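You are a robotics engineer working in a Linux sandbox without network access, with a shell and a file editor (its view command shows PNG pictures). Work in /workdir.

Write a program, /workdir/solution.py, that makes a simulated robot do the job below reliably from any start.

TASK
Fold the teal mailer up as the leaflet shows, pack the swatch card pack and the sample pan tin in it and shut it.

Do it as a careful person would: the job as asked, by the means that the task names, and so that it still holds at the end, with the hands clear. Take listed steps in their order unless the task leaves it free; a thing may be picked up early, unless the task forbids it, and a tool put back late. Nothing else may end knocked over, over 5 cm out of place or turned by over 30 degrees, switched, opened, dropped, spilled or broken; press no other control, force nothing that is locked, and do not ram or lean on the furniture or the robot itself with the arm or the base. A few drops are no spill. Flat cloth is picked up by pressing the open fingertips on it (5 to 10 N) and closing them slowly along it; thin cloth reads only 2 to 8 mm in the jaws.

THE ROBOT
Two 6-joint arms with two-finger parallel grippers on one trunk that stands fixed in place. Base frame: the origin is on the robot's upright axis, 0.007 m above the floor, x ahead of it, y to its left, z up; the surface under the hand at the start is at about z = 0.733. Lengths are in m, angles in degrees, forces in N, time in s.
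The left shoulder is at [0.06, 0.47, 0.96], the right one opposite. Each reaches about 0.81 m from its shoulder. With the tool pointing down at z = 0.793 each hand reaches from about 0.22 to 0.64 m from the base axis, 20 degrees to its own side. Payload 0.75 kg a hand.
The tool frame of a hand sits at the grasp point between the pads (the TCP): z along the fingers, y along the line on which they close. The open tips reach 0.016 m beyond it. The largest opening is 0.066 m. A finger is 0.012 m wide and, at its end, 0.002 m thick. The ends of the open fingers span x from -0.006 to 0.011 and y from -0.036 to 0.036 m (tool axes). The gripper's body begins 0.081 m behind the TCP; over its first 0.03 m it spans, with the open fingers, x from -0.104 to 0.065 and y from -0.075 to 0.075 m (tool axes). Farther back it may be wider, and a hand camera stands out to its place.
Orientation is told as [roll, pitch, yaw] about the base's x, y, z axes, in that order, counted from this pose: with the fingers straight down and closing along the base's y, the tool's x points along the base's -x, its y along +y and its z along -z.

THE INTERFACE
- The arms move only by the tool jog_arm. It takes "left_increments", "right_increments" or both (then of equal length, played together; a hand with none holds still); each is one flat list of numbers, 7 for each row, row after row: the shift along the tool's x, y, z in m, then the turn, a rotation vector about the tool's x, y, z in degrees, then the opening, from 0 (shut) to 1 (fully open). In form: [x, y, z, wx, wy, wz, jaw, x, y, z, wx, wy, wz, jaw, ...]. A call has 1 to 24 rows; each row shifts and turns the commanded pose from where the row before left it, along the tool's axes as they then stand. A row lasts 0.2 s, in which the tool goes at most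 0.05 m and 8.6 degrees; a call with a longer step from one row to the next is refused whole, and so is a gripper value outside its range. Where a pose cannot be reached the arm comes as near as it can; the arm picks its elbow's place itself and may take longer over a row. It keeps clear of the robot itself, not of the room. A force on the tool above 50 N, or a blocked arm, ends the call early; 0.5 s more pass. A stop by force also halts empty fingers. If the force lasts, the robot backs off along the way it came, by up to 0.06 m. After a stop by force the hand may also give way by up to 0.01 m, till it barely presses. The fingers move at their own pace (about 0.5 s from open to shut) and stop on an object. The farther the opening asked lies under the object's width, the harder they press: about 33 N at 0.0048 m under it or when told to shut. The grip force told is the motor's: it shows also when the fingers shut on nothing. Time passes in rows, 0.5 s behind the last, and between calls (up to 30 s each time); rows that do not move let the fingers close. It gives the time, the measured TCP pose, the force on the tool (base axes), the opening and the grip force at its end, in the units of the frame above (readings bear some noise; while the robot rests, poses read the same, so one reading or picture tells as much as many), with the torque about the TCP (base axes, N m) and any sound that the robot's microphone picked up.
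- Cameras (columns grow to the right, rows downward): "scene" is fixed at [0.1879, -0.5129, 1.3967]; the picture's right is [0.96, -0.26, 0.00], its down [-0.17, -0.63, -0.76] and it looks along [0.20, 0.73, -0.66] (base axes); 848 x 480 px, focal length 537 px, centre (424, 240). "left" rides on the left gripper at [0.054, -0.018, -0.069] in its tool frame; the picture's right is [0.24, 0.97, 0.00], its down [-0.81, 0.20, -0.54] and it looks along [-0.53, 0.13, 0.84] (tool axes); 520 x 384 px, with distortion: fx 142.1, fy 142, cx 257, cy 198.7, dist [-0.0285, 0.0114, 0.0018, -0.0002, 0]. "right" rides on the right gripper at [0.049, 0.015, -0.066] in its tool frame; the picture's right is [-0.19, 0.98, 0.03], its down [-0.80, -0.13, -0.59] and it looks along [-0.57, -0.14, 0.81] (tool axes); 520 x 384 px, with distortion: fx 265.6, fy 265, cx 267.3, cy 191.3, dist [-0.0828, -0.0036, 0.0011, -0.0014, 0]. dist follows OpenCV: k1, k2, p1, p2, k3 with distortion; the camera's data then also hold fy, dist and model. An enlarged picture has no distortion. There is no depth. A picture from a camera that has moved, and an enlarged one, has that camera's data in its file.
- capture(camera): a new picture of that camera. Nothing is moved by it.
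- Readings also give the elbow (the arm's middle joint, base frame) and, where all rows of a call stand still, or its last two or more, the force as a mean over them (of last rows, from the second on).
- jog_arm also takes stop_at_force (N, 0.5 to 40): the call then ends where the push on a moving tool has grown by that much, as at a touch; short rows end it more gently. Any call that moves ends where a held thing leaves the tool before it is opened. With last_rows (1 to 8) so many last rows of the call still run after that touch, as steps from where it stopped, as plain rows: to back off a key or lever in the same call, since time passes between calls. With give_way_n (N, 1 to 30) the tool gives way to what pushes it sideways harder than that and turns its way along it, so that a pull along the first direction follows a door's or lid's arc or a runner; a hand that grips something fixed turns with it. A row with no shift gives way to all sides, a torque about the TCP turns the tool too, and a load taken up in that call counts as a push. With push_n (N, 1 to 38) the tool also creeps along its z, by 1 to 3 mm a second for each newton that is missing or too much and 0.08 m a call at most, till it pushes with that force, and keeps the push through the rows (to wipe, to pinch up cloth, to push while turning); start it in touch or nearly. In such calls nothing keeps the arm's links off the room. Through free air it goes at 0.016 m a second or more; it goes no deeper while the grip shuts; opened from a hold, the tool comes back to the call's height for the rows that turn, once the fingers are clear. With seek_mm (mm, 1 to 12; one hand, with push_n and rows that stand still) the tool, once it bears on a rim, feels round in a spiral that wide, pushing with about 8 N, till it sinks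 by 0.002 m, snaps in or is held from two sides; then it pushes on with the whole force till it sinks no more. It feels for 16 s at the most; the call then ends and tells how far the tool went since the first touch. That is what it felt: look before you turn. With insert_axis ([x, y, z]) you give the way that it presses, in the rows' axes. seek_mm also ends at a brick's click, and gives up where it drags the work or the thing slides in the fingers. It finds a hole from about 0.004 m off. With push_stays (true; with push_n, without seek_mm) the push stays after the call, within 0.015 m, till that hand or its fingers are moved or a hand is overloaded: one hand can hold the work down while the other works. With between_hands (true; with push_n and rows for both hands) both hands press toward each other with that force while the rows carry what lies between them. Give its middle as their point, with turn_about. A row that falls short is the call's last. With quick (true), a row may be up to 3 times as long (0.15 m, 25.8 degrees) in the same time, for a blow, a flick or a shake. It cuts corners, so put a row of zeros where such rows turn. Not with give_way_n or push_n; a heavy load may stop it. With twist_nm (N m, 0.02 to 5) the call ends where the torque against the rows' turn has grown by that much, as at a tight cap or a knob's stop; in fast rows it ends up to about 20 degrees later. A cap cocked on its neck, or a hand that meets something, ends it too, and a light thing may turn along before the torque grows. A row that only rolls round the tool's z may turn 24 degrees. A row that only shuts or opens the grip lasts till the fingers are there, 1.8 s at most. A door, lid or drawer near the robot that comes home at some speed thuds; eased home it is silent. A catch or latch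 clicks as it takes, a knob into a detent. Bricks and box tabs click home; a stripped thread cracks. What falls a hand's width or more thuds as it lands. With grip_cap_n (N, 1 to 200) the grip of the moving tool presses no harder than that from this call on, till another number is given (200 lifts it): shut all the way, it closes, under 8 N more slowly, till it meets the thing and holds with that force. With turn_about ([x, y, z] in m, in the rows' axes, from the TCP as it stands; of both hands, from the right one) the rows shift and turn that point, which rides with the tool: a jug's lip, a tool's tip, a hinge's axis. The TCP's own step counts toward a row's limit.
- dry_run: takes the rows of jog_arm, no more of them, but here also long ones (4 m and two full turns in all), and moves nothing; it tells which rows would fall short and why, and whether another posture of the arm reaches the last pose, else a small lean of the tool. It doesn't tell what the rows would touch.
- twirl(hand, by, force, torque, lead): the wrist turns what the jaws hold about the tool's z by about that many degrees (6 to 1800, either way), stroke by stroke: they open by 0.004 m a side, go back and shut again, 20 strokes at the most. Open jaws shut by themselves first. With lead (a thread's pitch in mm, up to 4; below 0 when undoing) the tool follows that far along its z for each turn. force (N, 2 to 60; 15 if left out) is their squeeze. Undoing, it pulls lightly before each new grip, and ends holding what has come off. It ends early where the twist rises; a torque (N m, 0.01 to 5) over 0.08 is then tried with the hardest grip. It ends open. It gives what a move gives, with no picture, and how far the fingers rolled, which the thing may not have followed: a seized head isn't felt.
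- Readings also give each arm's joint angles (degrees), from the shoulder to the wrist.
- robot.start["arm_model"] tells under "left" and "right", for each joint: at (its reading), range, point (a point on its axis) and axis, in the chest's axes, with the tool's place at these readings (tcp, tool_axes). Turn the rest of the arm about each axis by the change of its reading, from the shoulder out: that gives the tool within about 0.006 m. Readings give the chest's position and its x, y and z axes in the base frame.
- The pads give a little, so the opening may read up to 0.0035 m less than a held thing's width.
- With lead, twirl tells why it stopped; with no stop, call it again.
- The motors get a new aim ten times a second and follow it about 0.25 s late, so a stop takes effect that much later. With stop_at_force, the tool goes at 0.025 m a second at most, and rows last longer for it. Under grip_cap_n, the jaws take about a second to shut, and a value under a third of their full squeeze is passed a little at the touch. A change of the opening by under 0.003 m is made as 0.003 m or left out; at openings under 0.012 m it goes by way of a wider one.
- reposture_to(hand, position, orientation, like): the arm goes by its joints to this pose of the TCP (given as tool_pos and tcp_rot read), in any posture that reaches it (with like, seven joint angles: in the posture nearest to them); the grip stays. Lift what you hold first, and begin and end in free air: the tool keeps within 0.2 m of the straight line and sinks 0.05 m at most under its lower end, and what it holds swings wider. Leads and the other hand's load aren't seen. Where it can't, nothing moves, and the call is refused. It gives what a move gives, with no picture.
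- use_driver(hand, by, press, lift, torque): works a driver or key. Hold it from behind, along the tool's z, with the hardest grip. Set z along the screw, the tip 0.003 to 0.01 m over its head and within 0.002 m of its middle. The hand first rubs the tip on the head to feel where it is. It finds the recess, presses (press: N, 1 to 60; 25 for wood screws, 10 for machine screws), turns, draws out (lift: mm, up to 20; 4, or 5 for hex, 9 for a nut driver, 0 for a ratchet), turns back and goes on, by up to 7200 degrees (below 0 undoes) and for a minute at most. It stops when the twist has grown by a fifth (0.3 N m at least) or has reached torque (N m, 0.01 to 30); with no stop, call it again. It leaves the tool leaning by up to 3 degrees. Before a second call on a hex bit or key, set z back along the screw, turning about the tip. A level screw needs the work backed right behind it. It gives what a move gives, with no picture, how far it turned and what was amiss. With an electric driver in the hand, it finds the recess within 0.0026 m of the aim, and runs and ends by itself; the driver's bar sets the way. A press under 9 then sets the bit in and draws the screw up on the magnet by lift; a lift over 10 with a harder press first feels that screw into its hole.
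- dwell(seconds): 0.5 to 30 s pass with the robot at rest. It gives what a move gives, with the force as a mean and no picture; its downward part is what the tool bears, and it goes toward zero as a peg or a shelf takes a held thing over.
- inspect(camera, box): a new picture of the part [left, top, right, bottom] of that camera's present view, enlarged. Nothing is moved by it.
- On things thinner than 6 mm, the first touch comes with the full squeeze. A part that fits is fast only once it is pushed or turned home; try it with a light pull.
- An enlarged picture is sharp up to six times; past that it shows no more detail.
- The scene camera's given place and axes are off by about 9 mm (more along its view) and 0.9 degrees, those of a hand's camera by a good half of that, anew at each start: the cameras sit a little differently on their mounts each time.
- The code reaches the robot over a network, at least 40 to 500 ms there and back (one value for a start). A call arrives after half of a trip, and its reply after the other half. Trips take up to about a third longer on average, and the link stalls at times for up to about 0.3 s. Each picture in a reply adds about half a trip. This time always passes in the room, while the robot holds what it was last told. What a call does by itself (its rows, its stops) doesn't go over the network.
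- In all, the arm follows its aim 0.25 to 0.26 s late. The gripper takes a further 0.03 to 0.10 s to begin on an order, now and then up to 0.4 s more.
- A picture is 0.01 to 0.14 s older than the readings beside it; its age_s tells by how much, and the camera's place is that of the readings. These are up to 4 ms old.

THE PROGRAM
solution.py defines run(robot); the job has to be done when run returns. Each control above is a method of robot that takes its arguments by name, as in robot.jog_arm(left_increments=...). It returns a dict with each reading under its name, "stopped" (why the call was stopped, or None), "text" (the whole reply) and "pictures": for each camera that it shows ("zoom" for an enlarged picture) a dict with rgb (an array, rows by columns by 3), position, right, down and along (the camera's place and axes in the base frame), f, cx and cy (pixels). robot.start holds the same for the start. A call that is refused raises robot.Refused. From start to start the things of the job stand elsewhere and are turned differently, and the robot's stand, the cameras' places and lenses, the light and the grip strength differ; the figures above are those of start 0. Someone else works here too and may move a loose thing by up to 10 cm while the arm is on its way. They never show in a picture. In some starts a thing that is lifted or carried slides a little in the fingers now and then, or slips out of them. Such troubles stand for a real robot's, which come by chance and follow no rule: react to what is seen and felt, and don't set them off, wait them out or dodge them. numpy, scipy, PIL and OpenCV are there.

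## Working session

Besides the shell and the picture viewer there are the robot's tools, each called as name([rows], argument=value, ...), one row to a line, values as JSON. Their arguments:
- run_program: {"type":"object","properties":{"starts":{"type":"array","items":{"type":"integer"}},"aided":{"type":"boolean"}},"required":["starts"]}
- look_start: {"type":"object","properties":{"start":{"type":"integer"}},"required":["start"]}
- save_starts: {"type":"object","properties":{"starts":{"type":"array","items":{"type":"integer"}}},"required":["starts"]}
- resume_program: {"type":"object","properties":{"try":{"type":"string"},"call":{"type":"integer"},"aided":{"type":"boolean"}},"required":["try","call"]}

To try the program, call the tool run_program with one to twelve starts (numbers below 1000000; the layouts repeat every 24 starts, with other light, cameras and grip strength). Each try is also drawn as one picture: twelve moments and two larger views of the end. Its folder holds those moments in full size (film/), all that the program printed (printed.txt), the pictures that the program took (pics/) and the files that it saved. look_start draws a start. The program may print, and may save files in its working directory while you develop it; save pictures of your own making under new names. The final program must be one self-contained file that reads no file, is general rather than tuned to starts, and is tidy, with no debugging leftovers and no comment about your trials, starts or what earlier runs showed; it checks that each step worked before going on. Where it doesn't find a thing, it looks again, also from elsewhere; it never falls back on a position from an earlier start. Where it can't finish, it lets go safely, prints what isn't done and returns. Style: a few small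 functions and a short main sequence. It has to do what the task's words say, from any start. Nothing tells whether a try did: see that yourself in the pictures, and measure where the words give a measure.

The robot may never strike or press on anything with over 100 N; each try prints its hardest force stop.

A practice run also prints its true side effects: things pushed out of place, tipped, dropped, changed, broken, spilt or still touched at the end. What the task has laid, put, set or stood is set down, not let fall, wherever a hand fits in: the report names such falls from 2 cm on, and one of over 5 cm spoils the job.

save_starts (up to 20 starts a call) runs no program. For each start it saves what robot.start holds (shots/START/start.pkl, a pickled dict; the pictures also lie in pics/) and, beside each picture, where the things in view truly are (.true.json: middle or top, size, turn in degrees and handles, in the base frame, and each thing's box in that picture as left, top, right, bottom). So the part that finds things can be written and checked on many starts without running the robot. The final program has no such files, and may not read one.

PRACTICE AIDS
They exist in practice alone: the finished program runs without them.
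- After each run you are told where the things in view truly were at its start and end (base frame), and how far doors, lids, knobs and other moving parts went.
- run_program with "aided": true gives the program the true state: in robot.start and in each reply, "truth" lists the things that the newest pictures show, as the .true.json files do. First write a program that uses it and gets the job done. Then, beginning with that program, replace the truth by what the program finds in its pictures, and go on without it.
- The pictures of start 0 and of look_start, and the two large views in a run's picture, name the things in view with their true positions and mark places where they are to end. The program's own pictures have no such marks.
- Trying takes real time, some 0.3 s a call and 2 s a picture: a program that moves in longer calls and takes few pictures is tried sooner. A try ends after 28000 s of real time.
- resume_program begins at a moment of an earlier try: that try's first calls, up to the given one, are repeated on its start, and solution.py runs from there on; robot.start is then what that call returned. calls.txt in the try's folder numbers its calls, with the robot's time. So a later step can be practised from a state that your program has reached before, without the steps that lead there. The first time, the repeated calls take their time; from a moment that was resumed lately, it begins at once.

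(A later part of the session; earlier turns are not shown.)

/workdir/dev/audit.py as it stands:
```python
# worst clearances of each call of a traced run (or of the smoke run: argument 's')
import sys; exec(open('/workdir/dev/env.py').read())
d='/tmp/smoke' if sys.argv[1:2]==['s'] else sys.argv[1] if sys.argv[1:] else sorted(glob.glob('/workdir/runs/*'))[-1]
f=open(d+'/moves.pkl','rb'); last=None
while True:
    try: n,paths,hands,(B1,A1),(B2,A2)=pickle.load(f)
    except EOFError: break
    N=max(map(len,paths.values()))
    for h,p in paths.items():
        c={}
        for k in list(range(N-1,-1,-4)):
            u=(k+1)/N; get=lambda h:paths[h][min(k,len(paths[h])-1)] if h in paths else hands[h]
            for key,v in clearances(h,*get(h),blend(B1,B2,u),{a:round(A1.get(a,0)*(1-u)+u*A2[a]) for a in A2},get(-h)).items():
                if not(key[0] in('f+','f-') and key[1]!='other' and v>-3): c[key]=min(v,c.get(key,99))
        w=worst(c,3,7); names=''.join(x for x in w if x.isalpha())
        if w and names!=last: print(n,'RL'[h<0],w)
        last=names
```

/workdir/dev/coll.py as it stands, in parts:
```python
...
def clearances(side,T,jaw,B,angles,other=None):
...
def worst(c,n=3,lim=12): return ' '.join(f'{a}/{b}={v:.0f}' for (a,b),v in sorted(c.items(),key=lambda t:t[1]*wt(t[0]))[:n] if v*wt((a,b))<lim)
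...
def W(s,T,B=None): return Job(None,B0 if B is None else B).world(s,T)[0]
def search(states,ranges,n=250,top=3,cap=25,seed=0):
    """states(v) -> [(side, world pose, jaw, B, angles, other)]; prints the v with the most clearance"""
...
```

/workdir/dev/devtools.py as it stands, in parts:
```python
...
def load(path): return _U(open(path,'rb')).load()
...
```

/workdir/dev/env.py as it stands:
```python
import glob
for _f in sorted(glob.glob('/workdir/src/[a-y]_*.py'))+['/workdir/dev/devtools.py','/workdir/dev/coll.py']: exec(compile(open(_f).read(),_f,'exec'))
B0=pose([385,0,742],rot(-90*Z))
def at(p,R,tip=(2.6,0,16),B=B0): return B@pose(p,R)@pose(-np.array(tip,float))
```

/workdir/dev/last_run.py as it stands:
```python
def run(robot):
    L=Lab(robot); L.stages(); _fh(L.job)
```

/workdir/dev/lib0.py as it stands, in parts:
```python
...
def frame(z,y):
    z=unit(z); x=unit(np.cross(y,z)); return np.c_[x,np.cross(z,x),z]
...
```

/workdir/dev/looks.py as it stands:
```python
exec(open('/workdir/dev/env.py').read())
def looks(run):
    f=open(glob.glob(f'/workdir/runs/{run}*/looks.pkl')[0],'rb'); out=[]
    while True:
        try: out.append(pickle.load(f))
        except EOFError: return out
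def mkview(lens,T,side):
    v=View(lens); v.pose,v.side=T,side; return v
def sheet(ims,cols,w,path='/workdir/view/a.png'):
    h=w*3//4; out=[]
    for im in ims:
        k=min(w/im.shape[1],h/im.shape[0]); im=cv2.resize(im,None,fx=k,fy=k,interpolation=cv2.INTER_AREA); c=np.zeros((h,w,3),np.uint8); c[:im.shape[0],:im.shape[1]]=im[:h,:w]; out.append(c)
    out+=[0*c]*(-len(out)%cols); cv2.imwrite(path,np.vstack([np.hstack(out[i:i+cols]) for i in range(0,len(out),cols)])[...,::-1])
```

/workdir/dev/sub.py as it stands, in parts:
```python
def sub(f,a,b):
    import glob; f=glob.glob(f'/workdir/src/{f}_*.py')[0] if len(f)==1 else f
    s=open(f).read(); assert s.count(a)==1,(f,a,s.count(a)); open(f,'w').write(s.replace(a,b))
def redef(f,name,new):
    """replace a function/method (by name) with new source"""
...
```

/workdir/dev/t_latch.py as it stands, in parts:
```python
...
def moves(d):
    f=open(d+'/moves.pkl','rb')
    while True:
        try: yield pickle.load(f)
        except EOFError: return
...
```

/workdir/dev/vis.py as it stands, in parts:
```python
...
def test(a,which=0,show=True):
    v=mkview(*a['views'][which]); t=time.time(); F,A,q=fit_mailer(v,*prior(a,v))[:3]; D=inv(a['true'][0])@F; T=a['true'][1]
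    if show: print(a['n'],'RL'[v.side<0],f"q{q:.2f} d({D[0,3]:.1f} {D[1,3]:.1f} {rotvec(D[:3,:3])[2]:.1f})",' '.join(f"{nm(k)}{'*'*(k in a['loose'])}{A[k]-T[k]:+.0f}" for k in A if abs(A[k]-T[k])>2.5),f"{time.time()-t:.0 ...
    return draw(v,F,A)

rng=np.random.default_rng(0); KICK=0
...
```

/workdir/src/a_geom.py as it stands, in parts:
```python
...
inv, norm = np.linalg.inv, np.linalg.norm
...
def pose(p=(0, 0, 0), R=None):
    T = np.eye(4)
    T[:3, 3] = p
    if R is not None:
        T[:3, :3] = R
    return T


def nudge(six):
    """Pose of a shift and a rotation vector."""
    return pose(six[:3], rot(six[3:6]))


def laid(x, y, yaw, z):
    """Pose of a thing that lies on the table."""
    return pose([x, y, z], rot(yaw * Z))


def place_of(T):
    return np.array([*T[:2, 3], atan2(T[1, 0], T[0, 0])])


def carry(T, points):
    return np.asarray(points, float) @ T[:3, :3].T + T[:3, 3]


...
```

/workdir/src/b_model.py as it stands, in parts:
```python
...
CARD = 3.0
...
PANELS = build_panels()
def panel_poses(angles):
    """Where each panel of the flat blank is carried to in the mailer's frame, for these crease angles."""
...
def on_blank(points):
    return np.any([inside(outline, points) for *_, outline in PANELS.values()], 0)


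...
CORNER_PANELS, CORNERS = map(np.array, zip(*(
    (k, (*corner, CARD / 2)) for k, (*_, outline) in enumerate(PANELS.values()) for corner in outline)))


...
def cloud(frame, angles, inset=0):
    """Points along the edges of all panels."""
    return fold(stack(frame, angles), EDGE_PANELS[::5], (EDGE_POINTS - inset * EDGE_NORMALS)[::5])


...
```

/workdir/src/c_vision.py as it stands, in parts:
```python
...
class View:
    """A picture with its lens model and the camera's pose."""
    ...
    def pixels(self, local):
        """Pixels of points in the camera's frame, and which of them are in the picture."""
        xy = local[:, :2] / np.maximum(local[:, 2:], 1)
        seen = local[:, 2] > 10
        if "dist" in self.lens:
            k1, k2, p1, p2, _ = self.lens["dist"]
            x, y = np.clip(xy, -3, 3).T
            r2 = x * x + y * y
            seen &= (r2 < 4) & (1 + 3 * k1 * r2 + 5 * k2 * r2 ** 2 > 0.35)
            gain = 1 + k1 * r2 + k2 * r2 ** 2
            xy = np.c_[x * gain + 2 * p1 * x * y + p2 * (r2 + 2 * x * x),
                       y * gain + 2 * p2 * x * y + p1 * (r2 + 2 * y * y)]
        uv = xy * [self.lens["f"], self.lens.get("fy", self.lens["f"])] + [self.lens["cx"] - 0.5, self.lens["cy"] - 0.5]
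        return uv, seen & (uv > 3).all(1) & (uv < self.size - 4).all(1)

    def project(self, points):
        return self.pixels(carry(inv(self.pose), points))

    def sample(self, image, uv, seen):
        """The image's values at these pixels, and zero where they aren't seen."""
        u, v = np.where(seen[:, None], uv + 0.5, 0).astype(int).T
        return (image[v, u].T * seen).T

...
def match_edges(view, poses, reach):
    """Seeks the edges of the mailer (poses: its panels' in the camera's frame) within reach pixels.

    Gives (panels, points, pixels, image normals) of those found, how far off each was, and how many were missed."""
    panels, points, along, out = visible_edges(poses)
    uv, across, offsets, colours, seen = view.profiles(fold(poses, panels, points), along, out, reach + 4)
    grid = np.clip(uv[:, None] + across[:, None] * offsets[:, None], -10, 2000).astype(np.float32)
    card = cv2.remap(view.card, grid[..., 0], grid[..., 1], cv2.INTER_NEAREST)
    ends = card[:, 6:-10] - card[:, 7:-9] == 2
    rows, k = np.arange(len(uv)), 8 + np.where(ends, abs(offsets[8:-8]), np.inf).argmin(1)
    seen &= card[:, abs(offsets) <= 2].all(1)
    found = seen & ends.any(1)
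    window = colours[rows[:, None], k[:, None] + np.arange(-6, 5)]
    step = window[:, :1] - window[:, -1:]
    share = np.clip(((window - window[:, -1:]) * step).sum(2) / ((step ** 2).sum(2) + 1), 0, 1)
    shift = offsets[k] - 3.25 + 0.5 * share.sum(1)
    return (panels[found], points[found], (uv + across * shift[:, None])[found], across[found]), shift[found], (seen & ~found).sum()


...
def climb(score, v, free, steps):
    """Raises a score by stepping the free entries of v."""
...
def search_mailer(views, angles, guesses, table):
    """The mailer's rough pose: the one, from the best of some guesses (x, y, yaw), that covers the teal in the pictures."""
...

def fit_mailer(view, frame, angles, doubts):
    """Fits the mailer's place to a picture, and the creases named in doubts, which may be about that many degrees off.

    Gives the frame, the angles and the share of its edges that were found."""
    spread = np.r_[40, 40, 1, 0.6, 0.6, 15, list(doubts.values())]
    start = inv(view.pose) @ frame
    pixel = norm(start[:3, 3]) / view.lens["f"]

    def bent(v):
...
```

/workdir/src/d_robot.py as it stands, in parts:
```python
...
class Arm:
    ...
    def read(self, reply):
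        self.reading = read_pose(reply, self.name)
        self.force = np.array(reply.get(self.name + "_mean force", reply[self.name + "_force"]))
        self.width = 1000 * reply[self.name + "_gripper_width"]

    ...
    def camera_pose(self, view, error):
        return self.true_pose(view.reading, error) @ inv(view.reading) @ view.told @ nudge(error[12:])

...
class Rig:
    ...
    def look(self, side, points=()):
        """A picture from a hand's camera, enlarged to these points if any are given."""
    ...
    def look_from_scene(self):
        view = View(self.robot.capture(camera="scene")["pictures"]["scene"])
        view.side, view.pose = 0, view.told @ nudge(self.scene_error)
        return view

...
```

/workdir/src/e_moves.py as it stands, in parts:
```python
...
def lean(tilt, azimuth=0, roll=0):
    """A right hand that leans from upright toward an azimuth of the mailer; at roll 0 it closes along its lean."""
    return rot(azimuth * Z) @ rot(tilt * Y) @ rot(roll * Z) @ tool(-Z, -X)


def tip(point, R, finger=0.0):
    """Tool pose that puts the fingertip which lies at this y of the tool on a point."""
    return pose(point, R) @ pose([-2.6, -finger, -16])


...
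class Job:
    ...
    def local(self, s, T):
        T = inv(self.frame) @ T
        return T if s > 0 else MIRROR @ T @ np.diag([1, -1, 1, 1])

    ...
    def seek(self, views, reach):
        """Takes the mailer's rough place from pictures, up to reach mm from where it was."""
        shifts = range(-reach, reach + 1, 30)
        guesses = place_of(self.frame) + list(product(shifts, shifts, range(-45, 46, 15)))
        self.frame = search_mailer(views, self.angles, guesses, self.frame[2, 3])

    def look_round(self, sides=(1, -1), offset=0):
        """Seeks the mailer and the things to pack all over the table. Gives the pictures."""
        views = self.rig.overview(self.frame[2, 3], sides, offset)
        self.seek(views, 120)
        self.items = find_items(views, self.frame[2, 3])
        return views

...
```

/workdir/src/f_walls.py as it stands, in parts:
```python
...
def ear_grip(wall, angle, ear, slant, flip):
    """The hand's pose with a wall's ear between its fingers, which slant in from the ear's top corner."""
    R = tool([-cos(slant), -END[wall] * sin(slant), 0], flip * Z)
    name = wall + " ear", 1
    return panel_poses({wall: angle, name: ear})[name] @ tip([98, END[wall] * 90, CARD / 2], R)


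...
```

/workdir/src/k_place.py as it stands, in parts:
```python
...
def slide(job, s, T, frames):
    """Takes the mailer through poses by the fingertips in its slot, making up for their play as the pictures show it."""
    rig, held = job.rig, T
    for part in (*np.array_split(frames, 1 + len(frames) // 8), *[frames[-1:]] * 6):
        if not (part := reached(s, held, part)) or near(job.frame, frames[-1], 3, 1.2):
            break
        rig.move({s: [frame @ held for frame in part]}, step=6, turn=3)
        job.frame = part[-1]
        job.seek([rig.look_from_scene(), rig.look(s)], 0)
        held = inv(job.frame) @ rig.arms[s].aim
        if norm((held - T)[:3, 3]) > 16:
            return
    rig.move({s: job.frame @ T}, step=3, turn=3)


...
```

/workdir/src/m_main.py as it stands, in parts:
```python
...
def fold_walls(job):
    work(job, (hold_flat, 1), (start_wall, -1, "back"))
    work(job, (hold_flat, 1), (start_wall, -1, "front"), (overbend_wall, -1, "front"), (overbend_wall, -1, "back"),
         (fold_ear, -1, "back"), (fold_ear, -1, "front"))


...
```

```bash
cd /workdir && grep -B1 "drag R q[12]" runs/070_start9/steps.txt | head -4 | cut -c1-140; grep -B1 "drag R q[12]" runs/065_start9/steps.txt | cut -c1-140; cat > /tmp/a.py <<'E'
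exec(open('/workdir/dev/vis.py').read())
import re
ims=[]
for run in('070_start9','065_start9'):
    n=int(re.search(r'(\d+) drag R q[12]',open(f'/workdir/runs/{run}/steps.txt').read())[1])
    for a in looks(run):
        if a['n']==n: ims.append(test(a)); print(a['loose'])
sheet(ims,2,520,'/tmp/o.png')
E
python3 /tmp/a.py
```

```text
1522 set_out round [347 -5 -85] err [1 2 0] [474 325 2]83 [213 -364 179]80
1526 drag R q17 d [1 13 -13]
1540 set_out round [347 -4 -85] err [0 2 0] [474 325 2]83 [213 -364 179]80
1544 drag R q16 d [0 13 -14]
225 set_out round [346 -9 -88] err [0 -1 1] [472 326 0]84 [212 -364 177]80
229 drag R q21 d [2 13 -12]
243 set_out round [346 -9 -88] err [0 -1 1] [472 326 0]84 [212 -364 177]80
247 drag R q24 d [2 8 -7]
1526 R q0.17 d(1.0 13.1 -13.3) tuck-3 Rtop-6 Rinn+7 
{'back': 4, ('back ear', -1): 4, 'lid': 4}
229 R q0.21 d(1.8 12.8 -11.5) lid*-3 
{'back': 4, ('back ear', -1): 4, 'lid': 4}
```

View /tmp/o.png

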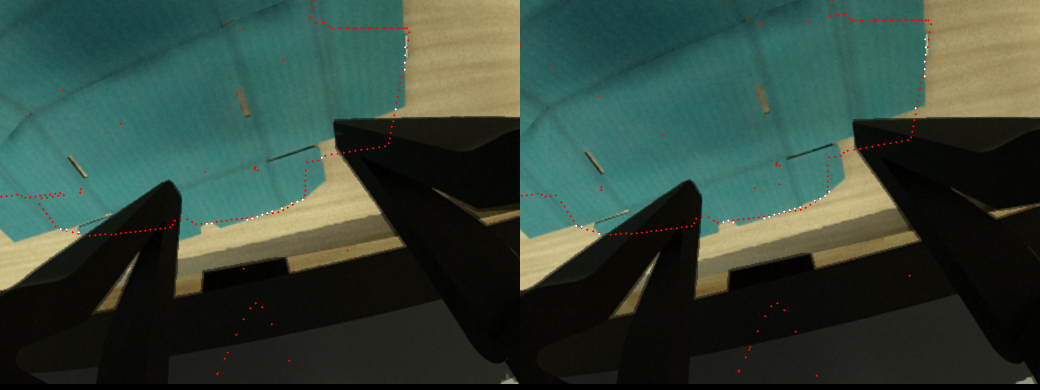

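```bash
cd /workdir && cat dev/sub.py; cat > /tmp/e.py <<'E'
exec(open('dev/sub.py').read())
sub('c','''        xy = local[:, :2] / np.maximum(local[:, 2:], 1)
        seen = local[:, 2] > 10
        if "dist" in self.lens:
            k1, k2, p1, p2, _ = self.lens["dist"]
            x, y = np.clip(xy, -3, 3).T
            r2 = x * x + y * y
            seen &= (r2 < 4) & (1 + 3 * k1 * r2 + 5 * k2 * r2 ** 2 > 0.35)
''','''        nearest = norm(local[:, :2], axis=1) * self.lens["f"] / (0.62 * norm(self.size)) + 1  # of what is in view
        xy = local[:, :2] / np.maximum(local[:, 2], nearest)[:, None]
        seen = local[:, 2] > nearest
        if "dist" in self.lens:
            k1, k2, p1, p2, _ = self.lens["dist"]
            x, y = xy.T
            r2 = x * x + y * y
            seen &= r2 < 4
''')
sub('c','''    seen &= card[:, abs(offsets) <= 2].all(1)
''','''    seen &= card[:, abs(offsets) <= 2].all(1) & (norm(uv - view.size / 2, axis=1) < 1.2 * view.lens["f"])
''')
sub('b','''    (k, (*corner, CARD / 2)) for k, (*_, outline) in enumerate(PANELS.values()) for corner in outline)))''',
'''    (k, (*corner, CARD / 2)) for k, (*_, outline) in enumerate(PANELS.values())
    for a, b in zip(outline, np.roll(outline, -1, 0)) for corner in np.linspace(a, b, 1 + int(norm(b - a) / 35), endpoint=False))))''')
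E
python3 /tmp/e.py; cat > dev/t_slide.py <<'E'
exec(open('/workdir/dev/vis.py').read())
import json
from PIL import Image
def rd(p):
    f=open(p,'rb')
    while True:
        try: yield pickle.load(f)
        except EOFError: return
def old(views, angles, guesses, table):
    def score(v):
        return sum(view.sample(view.card, *view.project(carry(laid(*v, table), points))) for view in views) @ signs
    within, around = cloud(np.eye(4), angles, 12), cloud(np.eye(4), angles, -12)
    around = around[(around[:, 2] < 5) & ~on_blank(around)]
    points, signs = np.vstack([within, around]), np.r_[np.ones(len(within)), -np.ones(len(around))]
    best = sorted(guesses, key=score)[-20:]
    return laid(*max((climb(score, np.array(v, float), range(3), (16, 8, 4, 2, 1)) for v in best), key=score), table)
for d in sys.argv[1:]:
    rig=load(d+'/fold_walls.ck')[0]; E=[]
    for name,paths,hands,before,after in rd(d+'/moves.pkl'):
        n=int(name.split()[0]); s=list(paths)[0]; arm=rig.arms[s]
        fs=glob.glob(f'{d}/pics/{n+1:03d}_scene.png')+glob.glob(f'{d}/pics/{n+2:03d}_{arm.name}.png')
        if 'slide' not in name or len(fs)<2 or len(E)>9: continue
        V=[]
        for f in fs:
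            p=json.load(open(f[:-3]+'json')); p['rgb']=np.array(Image.open(f).convert('RGB')); v=View(p)
            if 'scene' in f: v.pose=v.told@nudge(rig.scene_error)
            else: v.reading=v.told@inv(arm.mount); v.pose=arm.camera_pose(v,arm.error)
            V.append(v)
        B,A=after; G=place_of(B)+rng.uniform(-8,8,3)+[(0,0,a) for a in range(-45,46,15)]
        E.append([abs(place_of(inv(B)@f(V,A,G,B[2,3]))) for f in(search_mailer,old)])
    if E: E=np.array(E); print(d[5:],len(E),'new',E[:,0].mean(0),E[:,0].max(0),'old',E[:,1].mean(0),E[:,1].max(0))
    else: print(d,'none',sorted(glob.glob(d+'/pics/*.png'))[20:24])
E
python3 /tmp/a.py; python3 dev/t_slide.py runs/070_start{9,14,4,0,1,3,5,6}
```

```text
def sub(f,a,b):
    import glob; f=glob.glob(f'/workdir/src/{f}_*.py')[0] if len(f)==1 else f
    s=open(f).read(); assert s.count(a)==1,(f,a,s.count(a)); open(f,'w').write(s.replace(a,b))
def redef(f,name,new):
    """replace a function/method (by name) with new source"""
    import glob,ast; f=glob.glob(f'/workdir/src/{f}_*.py')[0] if len(f)==1 else f
    s=open(f).read(); L=s.split('\n'); n=[x for x in ast.walk(ast.parse(s)) if isinstance(x,(ast.FunctionDef,ast.ClassDef)) and x.name==name]; assert len(n)==1,(f,name,len(n))
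    a,b=n[0].lineno-1,n[0].end_lineno
    if not new:
        while b<len(L) and not L[b].strip(): b+=1
    L[a:b]=new.strip('\n').split('\n') if new else []; open(f,'w').write('\n'.join(L))
1526 R q0.78 d(-0.1 0.3 -0.1) tuck-3 Rtop-6 Rinn+7 
{'back': 4, ('back ear', -1): 4, 'lid': 4}
229 R q0.85 d(0.0 1.0 0.2) lid*-3 
{'back': 4, ('back ear', -1): 4, 'lid': 4}
070_start9 1 new [13.1  0.8  0.7] [13.1  0.8  0.7] old [0.3 3.2 0.7] [0.3 3.2 0.7]
070_start14 1 new [30.5 44.2 72.6] [30.5 44.2 72.6] old [2.9 1.  1.6] [2.9 1.  1.6]
runs/070_start4 none ['runs/070_start4/pics/056_left.png', 'runs/070_start4/pics/059_right.png', 'runs/070_start4/pics/060_left.png', 'runs/070_start4/pics/069_right.png']
runs/070_start0 none ['runs/070_start0/pics/057_left.png', 'runs/070_start0/pics/059_right.png', 'runs/070_start0/pics/060_left.png', 'runs/070_start0/pics/067_left.png']
runs/070_start1 none ['runs/070_start1/pics/053_left.png', 'runs/070_start1/pics/056_right.png', 'runs/070_start1/pics/057_left.png', 'runs/070_start1/pics/064_right.png']
runs/070_start3 none ['runs/070_start3/pics/053_left.png', 'runs/070_start3/pics/056_right.png', 'runs/070_start3/pics/057_left.png', 'runs/070_start3/pics/070_left.png']
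runs/070_start5 none ['runs/070_start5/pics/056_left.png', 'runs/070_start5/pics/058_right.png', 'runs/070_start5/pics/059_left.png', 'runs/070_start5/pics/068_right.png']
runs/070_start6 none ['runs/070_start6/pics/052_left.png', 'runs/070_start6/pics/055_right.png', 'runs/070_start6/pics/056_left.png', 'runs/070_start6/pics/062_right.png']
```

```bash
cd /workdir && ls runs/070_start9/pics | grep png | sed -n 18,50p | tr '\n' ' '; echo; sed -n 121,127p runs/070_start9/calls.txt | cut -c1-100;  grep -c "" runs/070_start9/calls.txt; grep -n "capture\|inspect" runs/070_start9/calls.txt | sed -n 15,45p | cut -d' ' -f1 | tr '\n' ' '
```

```text
055_right.png 056_left.png 059_right.png 060_left.png 062_right.png 063_left.png 070_left.png 084_scene.png 086_right.png 087_left.png 089_right.png 090_left.png 093_right.png 094_left.png 099_right.png 1000_scene.png 1002_right.png 1003_left.png 1005_right.png 1006_left.png 1008_right.png 1009_left.png 1013_zoom.png 1016_scene.png 1018_right.png 1019_left.png 1021_right.png 1022_left.png 1024_right.png 1025_left.png 1030_right.png 1041_scene.png 1042_right.png 
121 280.3 s jog_arm
122 283.2 s jog_arm
123 283.6 s capture
124 284.3 s capture
125 287.7 s jog_arm
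126 293.5 s jog_arm
127 297.1 s jog_arm
2578
41:41 42:42 44:44 45:45 47:47 48:48 53:53 64:64 66:66 67:67 69:69 70:70 72:72 73:73 77:77 89:89 90:90 92:92 93:93 98:98 100:100 101:101 103:103 104:104 106:106 107:107 112:112 123:123 124:124 129:129 131:131 
```

```bash
cd /workdir && python3 - <<'E'
exec(open('dev/sub.py').read())
sub('dev/t_slide.py',"E=[]\n","E=[]\n    P=sorted((f for f in glob.glob(d+'/pics/*.png') if '/000_' not in f),key=lambda f:int(f.split('/')[-1].split('_')[0])); C=[int(l.split()[0]) for l in open(d+'/calls.txt') if 'capture' in l or 'inspect' in l]; P=dict(zip(C,P))\n")
sub('dev/t_slide.py',"fs=glob.glob(f'{d}/pics/{n+1:03d}_scene.png')+glob.glob(f'{d}/pics/{n+2:03d}_{arm.name}.png')","fs=[P[k] for k,c in((n+1,'scene'),(n+2,arm.name)) if c in P.get(k,'')]")
E
python3 dev/t_slide.py runs/070_start{9,14,4,0,1,3,5,6,12,16,17,20} | cut -c1-140
```

```text
070_start9 10 new [8.6 1.4 0.8] [25.   7.5  3.6] old [1.6 1.1 0.4] [6.4 2.  1. ]
070_start14 10 new [10.9 13.4  4.9] [20.4 32.6 11. ] old [1.  1.9 0.8] [4.3 3.1 1.6]
070_start4 7 new [3.2 7.  2.8] [ 6.7 12.3  5.2] old [1.5 2.8 1.1] [2.9 4.5 2.1]
070_start0 10 new [2.5 4.9 2.1] [ 7.6 15.5  5.2] old [1.9 1.1 0.6] [5.6 3.9 1.4]
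070_start1 10 new [5.5 8.  3. ] [20.4 17.2  6.1] old [1.5 2.6 0.5] [4.1 5.4 1.1]
070_start3 7 new [3.  4.9 2.2] [4.3 8.6 3.8] old [1.1 3.4 0.5] [2.3 6.9 0.9]
070_start5 7 new [3.1 4.2 2.6] [4.7 7.2 3.7] old [1.5 1.8 0.6] [2.7 4.2 1. ]
070_start6 4 new [2.1 5.7 2.6] [ 2.6 15.6  6.7] old [2.6 1.  0.4] [4.5 1.6 0.7]
070_start12 10 new [3.3 6.7 2.8] [ 6.9 15.6  6. ] old [0.9 2.5 0.6] [2.3 5.8 1.4]
070_start16 7 new [2.6 2.9 1.6] [4.3 7.2 3.6] old [1.1 1.9 1. ] [2.2 5.4 1.8]
070_start17 6 new [1.9 2.6 1.3] [4.8 5.9 2.8] old [1.3 2.8 0.7] [2.4 6.  1.6]
070_start20 9 new [1.3 5.3 2.1] [ 3.4 15.4  5.3] old [1.3 2.9 0.6] [5.  5.9 1.3]
```

```bash
cd /workdir && python3 - <<'E'
exec(open('dev/sub.py').read())
sub('c','''def fit_mailer(view, frame, angles, doubts):''','''def track_mailer(views, frame, angles):
    """The pose, near a given one, at which the mailer is teal within its edges and not around them."""
    def score(v):
        return sum(view.sample(view.card, *view.project(carry(laid(*v, frame[2, 3]), points))) for view in views) @ signs

    within, around = (np.vstack([cloud(np.eye(4), angles, sign * inset) for inset in (3, 7, 12)]) for sign in (1, -1))
    around = around[(around[:, 2] < 5) & ~on_blank(around)]
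    points, signs = np.vstack([within, around]), np.r_[np.ones(len(within)), -np.ones(len(around))]
    found = [climb(score, place_of(frame) + turn * Z, range(3), (16, 8, 4, 2, 1, 0.5)) for turn in (-15, 0, 15)]
    return laid(*max(found, key=score), frame[2, 3])


def fit_mailer(view, frame, angles, doubts):''')
sub('k',"        job.frame = part[-1]\n        job.seek([rig.look_from_scene(), rig.look(s)], 0)\n","        job.frame = track_mailer([rig.look_from_scene(), rig.look(s)], part[-1], job.angles)\n")
redef('e','seek','')
sub('e',"        self.seek(views, 120)\n","""        guesses = place_of(self.frame) + list(product(range(-120, 121, 30), range(-120, 121, 30), range(-45, 46, 15)))
        self.frame = search_mailer(views, self.angles, guesses, self.frame[2, 3])
""")
sub('dev/t_slide.py',"for f in(search_mailer,old)","for f in(lambda V,A,G,z:track_mailer(V,laid(*G[3],z),A),old)")
sub('dev/t_slide.py',"rng.uniform(-8,8,3)","rng.uniform(-1,1,3)*[25,25,15]")
E
grep -n "seek(" src/*.py; python3 dev/t_slide.py runs/070_start{9,14,4,0,1,3,5,6,12,16,17,20} | cut -c1-140
```

```text
070_start9 10 new [0.8 0.5 0.4] [1.5 1.2 0.8] old [2.  1.8 0.6] [6.9 3.9 1.1]
070_start14 10 new [0.6 0.6 0.4] [1.1 1.  0.7] old [1.4 2.2 1. ] [5.4 3.7 1.8]
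070_start4 7 new [1.1 0.7 0.5] [2.7 1.2 0.8] old [1.9 3.2 0.9] [4.2 4.8 2.1]
070_start0 10 new [1.4 0.6 0.5] [2.2 1.3 1.3] old [1.8 1.4 0.5] [4.9 3.2 1.3]
070_start1 10 new [0.9 0.5 0.3] [1.9 1.  0.7] old [1.8 1.6 0.4] [4.3 3.3 0.7]
070_start3 7 new [1.  0.5 0.2] [1.8 1.1 0.4] old [1.1 3.3 0.3] [2.5 7.5 0.9]
070_start5 7 new [0.9 1.  0.3] [2.4 2.2 0.5] old [2.2 1.9 0.6] [4.6 5.  0.9]
070_start6 4 new [1.4 0.7 0.6] [2.1 1.1 1.5] old [2.3 1.3 0.5] [3.4 1.9 0.8]
070_start12 10 new [2.9 1.3 0.9] [24.9 10.2  7.2] old [1.7 2.2 0.5] [3.6 4.9 1.2]
070_start16 7 new [1.  1.3 0.5] [2.4 1.9 0.9] old [1.4 1.4 1.1] [3.7 2.6 2. ]
070_start17 6 new [0.6 1.1 0.3] [1.1 1.8 0.8] old [1.5 1.8 0.7] [3.1 4.8 1.8]
070_start20 9 new [0.5 0.3 0.3] [1.3 0.7 0.5] old [1.  2.7 0.6] [1.7 4.7 1. ]
```

```bash
cd /workdir && cat src/i_items.py; cat dev/region2.py; awk '/CK crease_lid/{p=1} p' runs/070_start12/steps.txt | head -16 | cut -c1-170
```

```text
# ---------------------------------------------------------------- the things to pack

CLASP = tip([0, 2, 5], rot(17 * X) @ tool(-Z, X))  # the hand round a thing's long sides, in the thing's frame


def room(s, T, mailer):
    """How much a hand has to spare on its way down to a pose, at the robot and at these points of the mailer."""
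    def spare(T):
        points = carry(inv(T), mailer)[:, None]
        return min(slack(s, T), np.maximum(HAND[:, 0] - points, points - HAND[:, 1]).max(2).min())
    return min(spare(pose(z * Z) @ T) for z in (0, 35, 70))


def best_clasp(place, mailer):
    """(room, side, pose) of the best way to take a thing that lies at this pose."""
    options = [(s, place @ laid(0, 0, turn, 0) @ CLASP) for s in (1, -1) for turn in (0, 180)]
    return max(((room(s, T, mailer), s, T) for s, T in options), key=lambda option: option[0])


def push(job, item):
    """Pushes a thing that can't be taken where it lies toward the middle of the nearer arm's reach."""
    def stroke(heading, tilt, turn):
        frame = laid(x, y, heading, job.frame[2, 3])
        behind = abs(frame[:3, 0] @ item.pose[:3, :2]) @ [0.34, 0.5] * item.length
        return [frame @ tip([along - behind, 0, 7], rot(tilt * Y) @ rot(turn * Z) @ DOWN) for along in (-8 - max(tilt, 0) / 3, 45)]

    rig, (x, y, _) = job.rig, place_of(item.pose)
    s = 1 if y < 0 else -1
    options = product(atan2(-330 * s - y, 400 - x) + np.arange(-45, 46, 15), (0, 15, 25, 35, 42), (0, 180))
    first, last = max((stroke(*option) for option in options), key=lambda way: min(room(s, T, mailer_of(job)) for T in way))
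    rig.travel(s, first @ pose(-90 * Z), 24, parked(s))
    rig.settle(s, pose(22 * Z) @ first)
    rig.move({s: [first, last, blend(last, first, 0.15), pose(50 * Z) @ last]}, step=5)


def mailer_of(job):
    return cloud(job.frame, job.angles)


def pick(job, item):
    """Lifts a thing by its long sides. Gives the hand's side, or None if it has to be looked for anew."""
    rig = job.rig
    spare, s, T = best_clasp(item.pose, mailer_of(job))
    if spare < 0:
        return push(job, item)
    rig.travel(s, pose(70 * Z) @ T, OPEN, parked(s))
    rig.settle(s, pose(35 * Z) @ T)
    seen = fit_item(rig.look(s), [place_of(item.pose)], job.frame[2, 3])
    if seen.match > 0.45 and norm(seen.pose - item.pose) < 12:
        T = job.origin = seen.pose @ inv(item.pose) @ T
        rig.move({s: [pose(20 * Z) @ T, T]}, step=5)
        job.grip(s, 0, grip_cap_n=14)
        if not 34 < job.grip(s, 0) < 58:
            job.grip(s, OPEN, grip_cap_n=200)
    rig.move({s: pose(42 * Z) @ T}, step=8)
    return s if holds_item(job, s) else None


def holds_item(job, s):
    return job.rig.arms[s].jaw == 0 and job.rig.arms[s].width > 34


def set_down(job, s, T, way_up):
    job.rig.move({s: [pose(-Z) @ T] * 2}, step=5)
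    job.grip(s, job.rig.arms[s].width + 9)
    job.rig.move({s: pose(way_up) @ T}, step=8, grip_cap_n=200)


def shove(job, s, start, end):
    """Pushes a thing along the mailer's floor, away from the hand's side."""
    def at(x, z):
        return pose([x, 2, z]) @ CLASP
    job.go(s, at(start, 75), 0)
    job.go(s, [at(start, 5), at(end, 5), at(end + 5, 5), at(end + 5, 80)], step=5)


def put_in(job, s, packed):
    """Sets the thing in a hand down in the mailer, beside those at these x."""
    width = job.rig.arms[s].width + 1
    T = pose([np.copysign(47 - width / 2, -s * packed[0] if packed else -1), 4, CARD]) @ CLASP
    job.shift(s, 45 * Z, step=12)
    job.rig.travel(s, job.world(s, pose([100, -12, 85]) @ T)[0], 0, job.world(s, pose([270, -20, 100]) @ T)[0])
    job.go(s, pose([0, -12, 80]) @ T, step=12)
    job.settle(s, pose(68 * Z) @ T)
    if holds_item(job, s):
        set_down(job, s, job.world(s, T)[0], [-8, 0, 80])
        if not packed:
            shove(job, s, width - 33, width - 62)
    job.shift(s, [30, -17, 10], [190, -17, 30])


def look_for_items(job):
    for offset in (0, 70, -60, 150):
        views = job.look_round(offset=offset)
        if len(job.items) == 2:
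            return views
    raise Trouble("one of the things to pack wasn't found")


def pack_items(job):
    """Packs things till both are seen to lie in the mailer."""
    for _ in range(8):
        look_for_items(job)
        places = [place_of(inv(job.frame) @ item.pose) for item in job.items]
        outside = [item for item, (x, y, _) in zip(job.items, places) if abs(x) > 80 or abs(y) > 50]
        if not outside:
            return True
        job.look(1)
        job.rig.travel(1, parked(1), OPEN)
        if s := pick(job, max(outside, key=lambda item: item.length)):
            put_in(job, s, [x for x, y, _ in places if abs(x) <= 80 and abs(y) <= 50])
    return False


# joint slack of each step of a traced run if the mailer stood elsewhere
import sys; exec(open('/workdir/dev/env.py').read())
f=open(sys.argv[1]+'/moves.pkl','rb'); S={}
while True:
    try: n,paths,hands,(B1,A1),(B2,A2)=pickle.load(f)
    except EOFError: break
    w=n.split()[1].split(':')[0]
    if w in('look_for_items','pick','drag','probe','slide','move_aside','set_down','pack_items','free_hands','push','work'): continue
    for h,p in paths.items(): S.setdefault((w,h),[]).extend(inv(B1)@T for T,_ in (p[-1:] if len(p)>30 else p[::-5]))
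def js(s,T):
    q=inverse(s,T); P=carry(T,HAND_POINTS); return min(70-q[1],q[2]-15,175-max(abs(q[2:])),126-q[4],(P[:,::2]-[173,833]).max(1).min())
C=[(385,0,-90),(368,0,-90),(404,0,-90),(385,-25,-90),(385,25,-90),(385,0,-94),(385,0,-86)]
print(C)
for (w,h),L in S.items():
    v=[min(js(h,laid(*c,732)@T) for T in L) for c in C]
    if min(v)<7: print(w,'RL'[h<0],np.round(v).astype(int))
CK crease_lid 802 t2256
805 hold_front L q89
816 hold_front R q91
830 fold_tuck R q91 tuck=63
842 fold_wing R q67 lid=4 Rwin=18(+67)
851 work round [381 -15 -89] err [2 -2 4] [392 24 81]89 [391 -35 88]88
854 fold_wing R q90
864 fold_wing R q91 Rwin=85
871 hold_front R q89
880 hold_front L q88
887 hold_front R q89
897 hold_front L q89
904 hold_front R q89
916 hold_front L q89
916 free_hands the step 'hold middle' didn't work @crease_lid:1530 work:1501
936 crease_lid round [382 35 -90] err [1 2 0] [388 72 84]90 [388 9 90]90
```

```bash
cd /workdir && python3 - <<'E'
exec(open('dev/sub.py').read())
sub('c',"""    found = [climb(score, place_of(frame) + turn * Z, range(3), (16, 8, 4, 2, 1, 0.5)) for turn in (-15, 0, 15)]
    return laid(*max(found, key=score), frame[2, 3])""","""    best = sorted(place_of(frame) + list(product((-18, 0, 18), (-18, 0, 18), (-10, 0, 10))), key=score)[-6:]
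    return laid(*max((climb(score, v, range(3), (8, 4, 2, 1, 0.5)) for v in best), key=score), frame[2, 3])""")
E
python3 dev/t_slide.py runs/070_start12 | cut -c1-140; ./lx 070 12 831 842 130 | grep -v '^#'; ./lx 070 12 865 897 130 | grep -v '^#'
```

```text
070_start12 10 new [0.7 0.2 0.3] [1.9 1.4 0.6] old [1.3 2.  0.7] [2.3 5.9 1.2]
832 [fold_wing] R(147 73 114) e(-1 -1 -3) F(1 -7 3) w0 box(0 0 0 y0 t0) 
833 R(112 73 114) e(-1 0 0) F(3 -8 4) w0 box(0 0 0 y0 t0) 
834 R(112 73 114) e(0 0 -3) F(4 -7 2) w0 box(0 0 0 y0 t0) 
835 R(112 73 114) e(1 1 1) F(3 -7 3) w0 box(0 0 0 y0 t0) 
836 R(112 73 114) e(1 1 0) F(3 -8 3) w0 box(0 0 0 y0 t0) 
837 R(38 32 115) e(20 22 2) F(19 2 6) w0 box(-6 6 3 y4 t3) Rwin=34 front=91 lid=12
839 R(137 45 115) e(0 0 0) F(2 -7 4) w0 box(4 -6 0 y-4 t0) Rwin=18 back=91 front=90 lid=4
841 R(132 24 218) e(3 1 2) F(0 0 -4) w66 box(3 -5 0 y-3 t0) Lwin=-1
865 [let_go] L(-22 -53 43) e(-1 -2 -3) F(6 5 -6) w2 box(-1 -2 0 y1 t0) 
866 L(-22 -53 43) e(-1 -2 -2) F(3 3 -5) w50 box(-1 -3 0 y1 t0) 
867 L(-132 -69 103) e(1 0 -1) F(5 4 -3) w50 box(-1 -3 0 y1 t0) 
869 L(-240 -10 110) e(1 1 1) F(-3 -5 1) w66 box(-1 -3 0 y1 t0) 
870 [hold_front] R(132 24 218) e(1 0 0) F(3 -8 -2) w66 box(-1 -3 0 y1 t0) 
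874 R(10 -62 82) e(-2 1 0) F(8 -4 1) w56 box(-10 -2 0 y-2 t0) lid=2
875 R(10 -53 37) e(0 1 0) F(9 -6 1) w56 box(-10 -2 0 y-2 t0) 
876 R(10 -53 37) e(0 0 0) F(8 -6 1) w56 box(-10 -2 0 y-2 t0) 
877 R(10 -53 37) e(0 0 0) F(8 -6 1) w2 box(-11 0 0 y-1 t0) 
878 R(10 -53 31) e(-2 2 6) F(4 -3 9) w2 box(-13 1 0 y-1 t0) 
879 L(-129 13 214) e(0 1 -2) F(-3 -6 0) w66 box(-13 2 0 y0 t0) 
881 [let_go] R(10 -53 37) e(0 1 0) F(10 -6 2) w2 box(-10 1 0 y0 t0) 
882 R(10 -53 37) e(0 1 0) F(-2 1 0) w50 box(-11 0 0 y0 t0) 
883 R(120 -90 100) e(-2 -2 -1) F(-8 4 -3) w50 box(-11 0 0 y0 t0) 
885 R(240 -10 110) e(-1 2 4) F(-2 3 -2) w66 box(-11 0 0 y0 t0) 
886 [hold_front] R(132 24 218) e(1 -3 -3) F(-1 0 -4) w66 box(-11 0 0 y0 t0) 
890 R(10 -62 82) e(-2 1 -1) F(9 -4 1) w56 box(-15 -2 0 y-2 t0) 
891 R(10 -53 37) e(2 0 -1) F(9 -5 1) w56 box(-15 -2 0 y-2 t0) 
892 R(10 -53 37) e(2 0 0) F(10 -6 1) w56 box(-15 -2 0 y-2 t0) 
893 R(10 -53 37) e(-1 0 -1) F(10 -6 1) w56 box(-15 -2 0 y-2 t0) 
894 R(10 -53 37) e(-1 0 -1) F(6 -4 1) w2 box(-16 0 0 y0 t0) 
895 R(10 -53 31) e(-3 0 5) F(-1 1 16) w2 box(-19 -1 0 y0 t0) 
896 L(-129 13 214) e(1 -1 0) F(4 7 -1) w66 box(-19 -1 0 y0 t0) 
```

```bash
cd /workdir && python3 dev/region2.py runs/070_start3; python3 dev/audit.py runs/070_start3 | cut -c1-150 | head -50; grep -h "!!" runs/070_*/steps.txt runs/065_*/steps.txt | grep -v click | sed -E 's/^ !! [0-9]+ //; s/[0-9.]+ (m|degrees|N)//g; s/rows? [0-9, ]+//g' | cut -c1-90 | sort | uniq -c
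```

```text
[(385, 0, -90), (368, 0, -90), (404, 0, -90), (385, -25, -90), (385, 25, -90), (385, 0, -94), (385, 0, -86)]
checkpoint R [-4 -4 -4 -4 -4 -4 -4]
checkpoint L [-4 -4 -4 -4 -4 -4 -4]
start_wall L [ 7 10  2  4  9  1 11]
let_go R [ 7  4 10  7  7  1 12]
overbend_wall L [18  9 17 15 20 16  7]
hold_front R [ 9  6 12  9  9  4 14]
stand_back_wall R [ 4  7  0  6  1  8 -1]
194 start_wall:956 L joint/q1=3
195 start_wall:957 L f+/Lbe=-3 joint/q1=-2
196 start_wall:959 L joint/q1=-1
198 start_wall:960 L f-/Lbe=-3 joint/q1=2
258 start_wall:957 L f+/Lfe=-7
261 start_wall:960 L d405/table=2
263 start_wall:962 L d405/table=3 d405/Linn=3 rail/table=6
278 overbend_wall:979 L f+/Lfe=-3 rail/Linn=2 rail/table=5
282 overbend_wall:982 L f+/Lfe=-3
298 overbend_wall:978 L f-/Lbe=-4
299 overbend_wall:979 L rail/Linn=1 rail/table=5
369 stand_back_wall:1015 R rail/Rwin=-1
370 stand_back_wall:1016 R f-/Rwin=-11 rail/Rwin=-1 cam/Rwin=3
387 lift_edge:929 R f-/Rinn=-4
417 roll_inner:1059 R d405/tuck=2
418 roll_inner:1060 R f-/Rout=-5 f-/Rtop=-4
419 latch_inner:1066 R f+/front=-3
421 latch_inner:1068 R f-/Rout=-4 f+/front=-3
424 latch_inner:1074 R f+/front=-4 f-/Rout=-4
426 latch_inner:1077 R f-/Rout=-5 f+/front=-4 f-/Rtop=-3
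427 latch_inner:1078 R f+/front=-4
469 lift_edge:929 L f+/Linn=-4
499 roll_inner:1059 L d405/tuck=-2
500 roll_inner:1060 L f-/Linn=-3
501 latch_inner:1066 L f-/front=-6
503 latch_inner:1068 L f-/front=-6 f-/Linn=-4
504 latch_inner:1069 L f-/front=-5 f-/Linn=-4 d405/lid=7
506 latch_inner:1074 L f-/Linn=-4 f-/front=-4 d405/lid=6
507 latch_inner:1074 L f-/front=-5 f-/Linn=-4 d405/Lwin=6
508 latch_inner:1077 L f+/Lout=-4 d405/tuck=5 d405/lid=5
509 latch_inner:1078 L f-/front=-3 d405/tuck=5 d405/lid=5
653 fold_tuck:1140 R f+/tuck=-5
680 hold_front:1435 R cam/tuck=5 rail/tuck=6
714 hold_lid:1460 R d405/other=5
725 tuck_in:1168 R d405/other=6
      4 left hand out of reach, : (: joint 2 at its end ; short by  and )
      5 right hand out of reach, : (: joint 2 at its end ; short by  and )
      4 right hand out of reach, : (: joint 5 at its end ; short by  and )
      4 right hand out of reach, : (: the arm is stretched; short by  and )
      3 stopped in (left hand): the force on the tool passed its limit at  (the readings are from 
      2 stopped in (right hand): the force on the tool passed its limit at  (the readings are from
    570 stops so far: 1, the hardest at 
      1 stops so far: 1, the hardest at  | stopped in (left hand): the force on the tool passed it
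```

```bash
cd /workdir && cat dev/coll.py | cut -c1-260; cat dev/audit.py | cut -c1-260; cat mk.sh
```

```text
# clearance model (dev only): needs a_geom, b_model
from scipy.spatial import ConvexHull
from scipy.optimize import minimize
def _box(lo,hi): return np.array([[x,y,z] for x in(lo[0],hi[0]) for y in(lo[1],hi[1]) for z in(lo[2],hi[2])],float)
# the finger from 20 mm behind its tip on
_FING=np.array([[x,y,z] for z,xs,ys in((-4,(-9.6,11.9),(1.5,10)),(-36,(-21,18.5),(4,23)),(-53,(-27.5,27),(6,26)),(-74,(-20,20),(6,26))) for x in xs for y in ys],float)
_PARTS={'rail':_box((-20,-75,-105),(20,75,-74)),'body':_box((-40,-25,-135),(20,25,-86)),'d405':_box((-112,-22,-139),(-40,22,-94)),'cam':_box((20,-30,-100),(63,30,-73)),
 'wrist':np.array([[35*cos(a),35*sin(a),z] for a in range(0,360,45) for z in(-135,-225)]),'f+':_FING,'f-':_FING*[1,-1,1]}
_HULL={k:ConvexHull(v) for k,v in _PARTS.items()}
_EQ={k:np.unique(h.equations.round(5),axis=0) for k,h in _HULL.items()}
_SURF={k:np.unique(np.vstack([np.linspace(h.points[t[i]],h.points[t[i-1]],6) for t in h.simplices for i in range(3)]).round(1),axis=0) for k,h in _HULL.items()}
def _sh(k,jaw): return {'f+':.5,'f-':-.5}.get(k,0)*jaw*Y
def _grid(o):
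    g=np.stack(np.meshgrid(*[np.arange(a+2,b,9) for a,b in zip(o.min(0),o.max(0))]),-1).reshape(-1,2)
    g=np.vstack([g[inside(o,g)],o,rim_samples(o,5)[0][:,:2]]); return np.c_[g,np.full(len(g),1.5)]
_PP={k:_grid(v[3]) for k,v in PANELS.items()}
_NAMES=list(_PP); _CUT=np.cumsum([0]+[len(_PP[n]) for n in _NAMES])[:-1]; _CACHE={}
def _cloud(angles):
    key=tuple(sorted((nm(k),round(float(v),1)) for k,v in angles.items()))
    if key not in _CACHE:
        P=panel_poses(angles); _CACHE[key]=np.vstack([carry(P[n],_PP[n]) for n in _NAMES])
    return _CACHE[key]
def forearm(side,T):
    q=inverse(side,T); R=rot(side*q[0]*Z)@rot(q[1]*Y); e=shoulder(side)+R@UPPER_ARM
    return np.linspace(e,T[:3,3]-WRIST_TO_TCP*T[:3,2],8)
def clearances(side,T,jaw,B,angles,other=None):
    out={}; Ti=inv(T); pts=carry(Ti@B,_cloud(angles))
    if other: op=carry(Ti@other[0],np.vstack([v+_sh(k,other[1]) for k,v in _SURF.items()]))
    for k,E in _EQ.items():
        d=np.minimum.reduceat((E[:,:3]@(pts-_sh(k,jaw)).T+E[:,3:]).max(0),_CUT)-1.5
        for n,v in zip(_NAMES,d): out[k,nm(n)]=v
        w=carry(T,_SURF[k]+_sh(k,jaw)); out[k,'table']=w[:,2].min()-B[2,3]; out[k,'platform']=np.maximum(w[:,0]-173,w[:,2]-833).min()
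        if other: out[k,'other']=(E[:,:3]@(op-_sh(k,jaw)).T+E[:,3:]).max(0).min()
    out['arm','mailer']=norm(carry(Ti,forearm(side,T))[:,None]-pts[::9],axis=2).min()-35
    q=inverse(side,T)
    for n,v in(('q1',69-q[1]),('q2',q[2]-25),('q3',170-abs(q[3])),('q4lo',q[4]-8),('q4hi',124-q[4]),('q5',173-abs(q[5]))): out['joint',n]=v
    return out
def worst(c,n=3,lim=12): return ' '.join(f'{a}/{b}={v:.0f}' for (a,b),v in sorted(c.items(),key=lambda t:t[1]*wt(t[0]))[:n] if v*wt((a,b))<lim)
def wt(k): return 4 if k[0] in('f+','f-') and k[1]!='other' else 1.5 if k[0]=='joint' else 1
def margin(c): return min(v*wt(k) for k,v in c.items())
def W(s,T,B=None): return Job(None,B0 if B is None else B).world(s,T)[0]
def search(states,ranges,n=250,top=3,cap=25,seed=0):
    """states(v) -> [(side, world pose, jaw, B, angles, other)]; prints the v with the most clearance"""
    rng=np.random.default_rng(seed); lo,hi=np.array(ranges,float).T
    def f(v):
        m=np.array([min(margin(clearances(*s)),cap) for s in states(np.clip(v,lo,hi))]); return -(m.min()+.1*m.mean())
    c=sorted(rng.uniform(lo,hi,(n,len(lo))),key=f); res=[]; used=[]
    for v in c:
        if any((abs(v-u)<.25*(hi-lo)+1e-6).all() for u in used): continue
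        used.append(v); r=minimize(f,v,method='Nelder-Mead',options=dict(maxfev=40*len(v),initial_simplex=np.vstack([v,v+np.diag(.08*(hi-lo)+1e-3)])))
        v=np.clip(r.x,lo,hi); print(v.round(),f'{-r.fun/1.1:.0f}',' | '.join(worst(clearances(*s),2,20) for s in states(v)))
        if len(used)>=top: break
# worst clearances of each call of a traced run (or of the smoke run: argument 's')
import sys; exec(open('/workdir/dev/env.py').read())
d='/tmp/smoke' if sys.argv[1:2]==['s'] else sys.argv[1] if sys.argv[1:] else sorted(glob.glob('/workdir/runs/*'))[-1]
f=open(d+'/moves.pkl','rb'); last=None
while True:
    try: n,paths,hands,(B1,A1),(B2,A2)=pickle.load(f)
    except EOFError: break
    N=max(map(len,paths.values()))
    for h,p in paths.items():
        c={}
        for k in list(range(N-1,-1,-4)):
            u=(k+1)/N; get=lambda h:paths[h][min(k,len(paths[h])-1)] if h in paths else hands[h]
            for key,v in clearances(h,*get(h),blend(B1,B2,u),{a:round(A1.get(a,0)*(1-u)+u*A2[a]) for a in A2},get(-h)).items():
                if not(key[0] in('f+','f-') and key[1]!='other' and v>-3): c[key]=min(v,c.get(key,99))
        w=worst(c,3,7); names=''.join(x for x in w if x.isalpha())
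        if w and names!=last: print(n,'RL'[h<0],w)
        last=names
#!/bin/bash
# usage: mk.sh <<EOF (run function) EOF ; mk.sh - reuses the last one
cd /workdir; [ "$1" = "-" ] || cat > dev/last_run.py
cat src/[a-y]_*.py dev/devtools.py dev/last_run.py dev/tail.py > solution.py; python3 -m py_compile solution.py && { [ -n "$NOSMOKE" ] || python3 dev/smoke.py; }
```

```bash
cd /workdir && cat > /tmp/a.py <<'E'
exec(open('/workdir/dev/env.py').read())
B=laid(400,-20,-93,735)
print('start_wall back')
for sl,ang,ear in((22,82,22),(17,82,22),(14,82,28),(12,80,35),(10,80,40)):
    g=lambda a,e:ear_grip('back',a,e,sl,1); R=g(0,50)[:3,:3]
    S=[(tip([137,90,5],R,-20),40,0,25)]+[(g(a,e),0,a,e) for a in(0,30,55,ang) for e in[np.interp(a,[10,ang],[50,ear])]]+[(g(.8*ang,15+ear/2),0,.8*ang,15+ear/2),(g(.57*ang,30)@pose(-50*Z),20,.57*ang,28)]
    print(sl,ang,ear,' | '.join(worst({k:v for k,v in clearances(-1,W(-1,T,B),j,B,{'back':a,('back ear',-1):e}).items() if not(k[0][0]=='f' and k[1] in('Lbe',))},2,12) for T,j,a,e in S))
print('stand')
B=laid(396,10,-87,735); A={('front ear',1):85,('back ear',1):85,'front':88}
def st(v):
    at=lambda a,gap:tip(carry(panel_poses({'back':a})['back'],[v[3],v[4],-gap]),lean(*v[:3]))
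    return [(1,W(1,T,B),0,B,{**A,'back':a},None) for T,a in((at(70,22)@pose(-75*Z),66),(at(70,22),66),(at(70,0),70),(at(92,0),92),(at(85,8),85),(at(85,8)@pose(-75*Z),85))]
print(' | '.join(worst(clearances(*s),2,20) for s in st([62,28,214,64,100])))
search(st,[(40,85),(0,50),(150,260),(60,74),(90,102)],n=200,top=3)
E
python3 /tmp/a.py
```

```text
start_wall back
22 82 22 joint/q1=-0 | joint/q1=-6 joint/q2=6 |  |  | cam/Linn=11 |  | 
17 82 22 joint/q1=6 | joint/q1=2 |  |  | cam/Linn=6 cam/table=11 | cam/Linn=10 | 
14 82 28  | joint/q1=5 |  |  | cam/Linn=3 cam/table=7 | cam/Linn=9 | 
12 80 35  | joint/q1=7 |  |  | cam/Linn=4 cam/table=7 | cam/Linn=10 | 
10 80 40  |  |  |  | cam/Linn=3 cam/table=5 | cam/Linn=7 | 
stand
joint/q1=-5 joint/q2=6 | joint/q1=-6 rail/Rwin=-2 | f-/Rwin=-11 f-/lid=-0 | f-/Rwin=-2 rail/Rwin=6 | joint/q1=3 rail/Rwin=5 | joint/q1=5
[ 68.   0. 180.  74.  96.] 0  | rail/table=-0 rail/Rwin=12 | f-/Rwin=-0 rail/Rinn=3 | f-/Rwin=1 rail/Rinn=6 | f-/Rwin=1 rail/Rinn=5 | 
[ 64.  11. 176.  74.  90.] 1  | rail/table=0 rail/Rwin=3 | f-/Rwin=0 rail/Rwin=3 | rail/Rwin=7 rail/Rinn=7 | rail/Rwin=6 rail/table=10 | 
[ 63.   0. 175.  74.  90.] 4  | rail/table=3 rail/Rwin=4 | f-/Rwin=1 rail/Rwin=7 | f-/Rwin=1 rail/Rwin=4 | rail/Rwin=3 f-/Rwin=1 | 
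```

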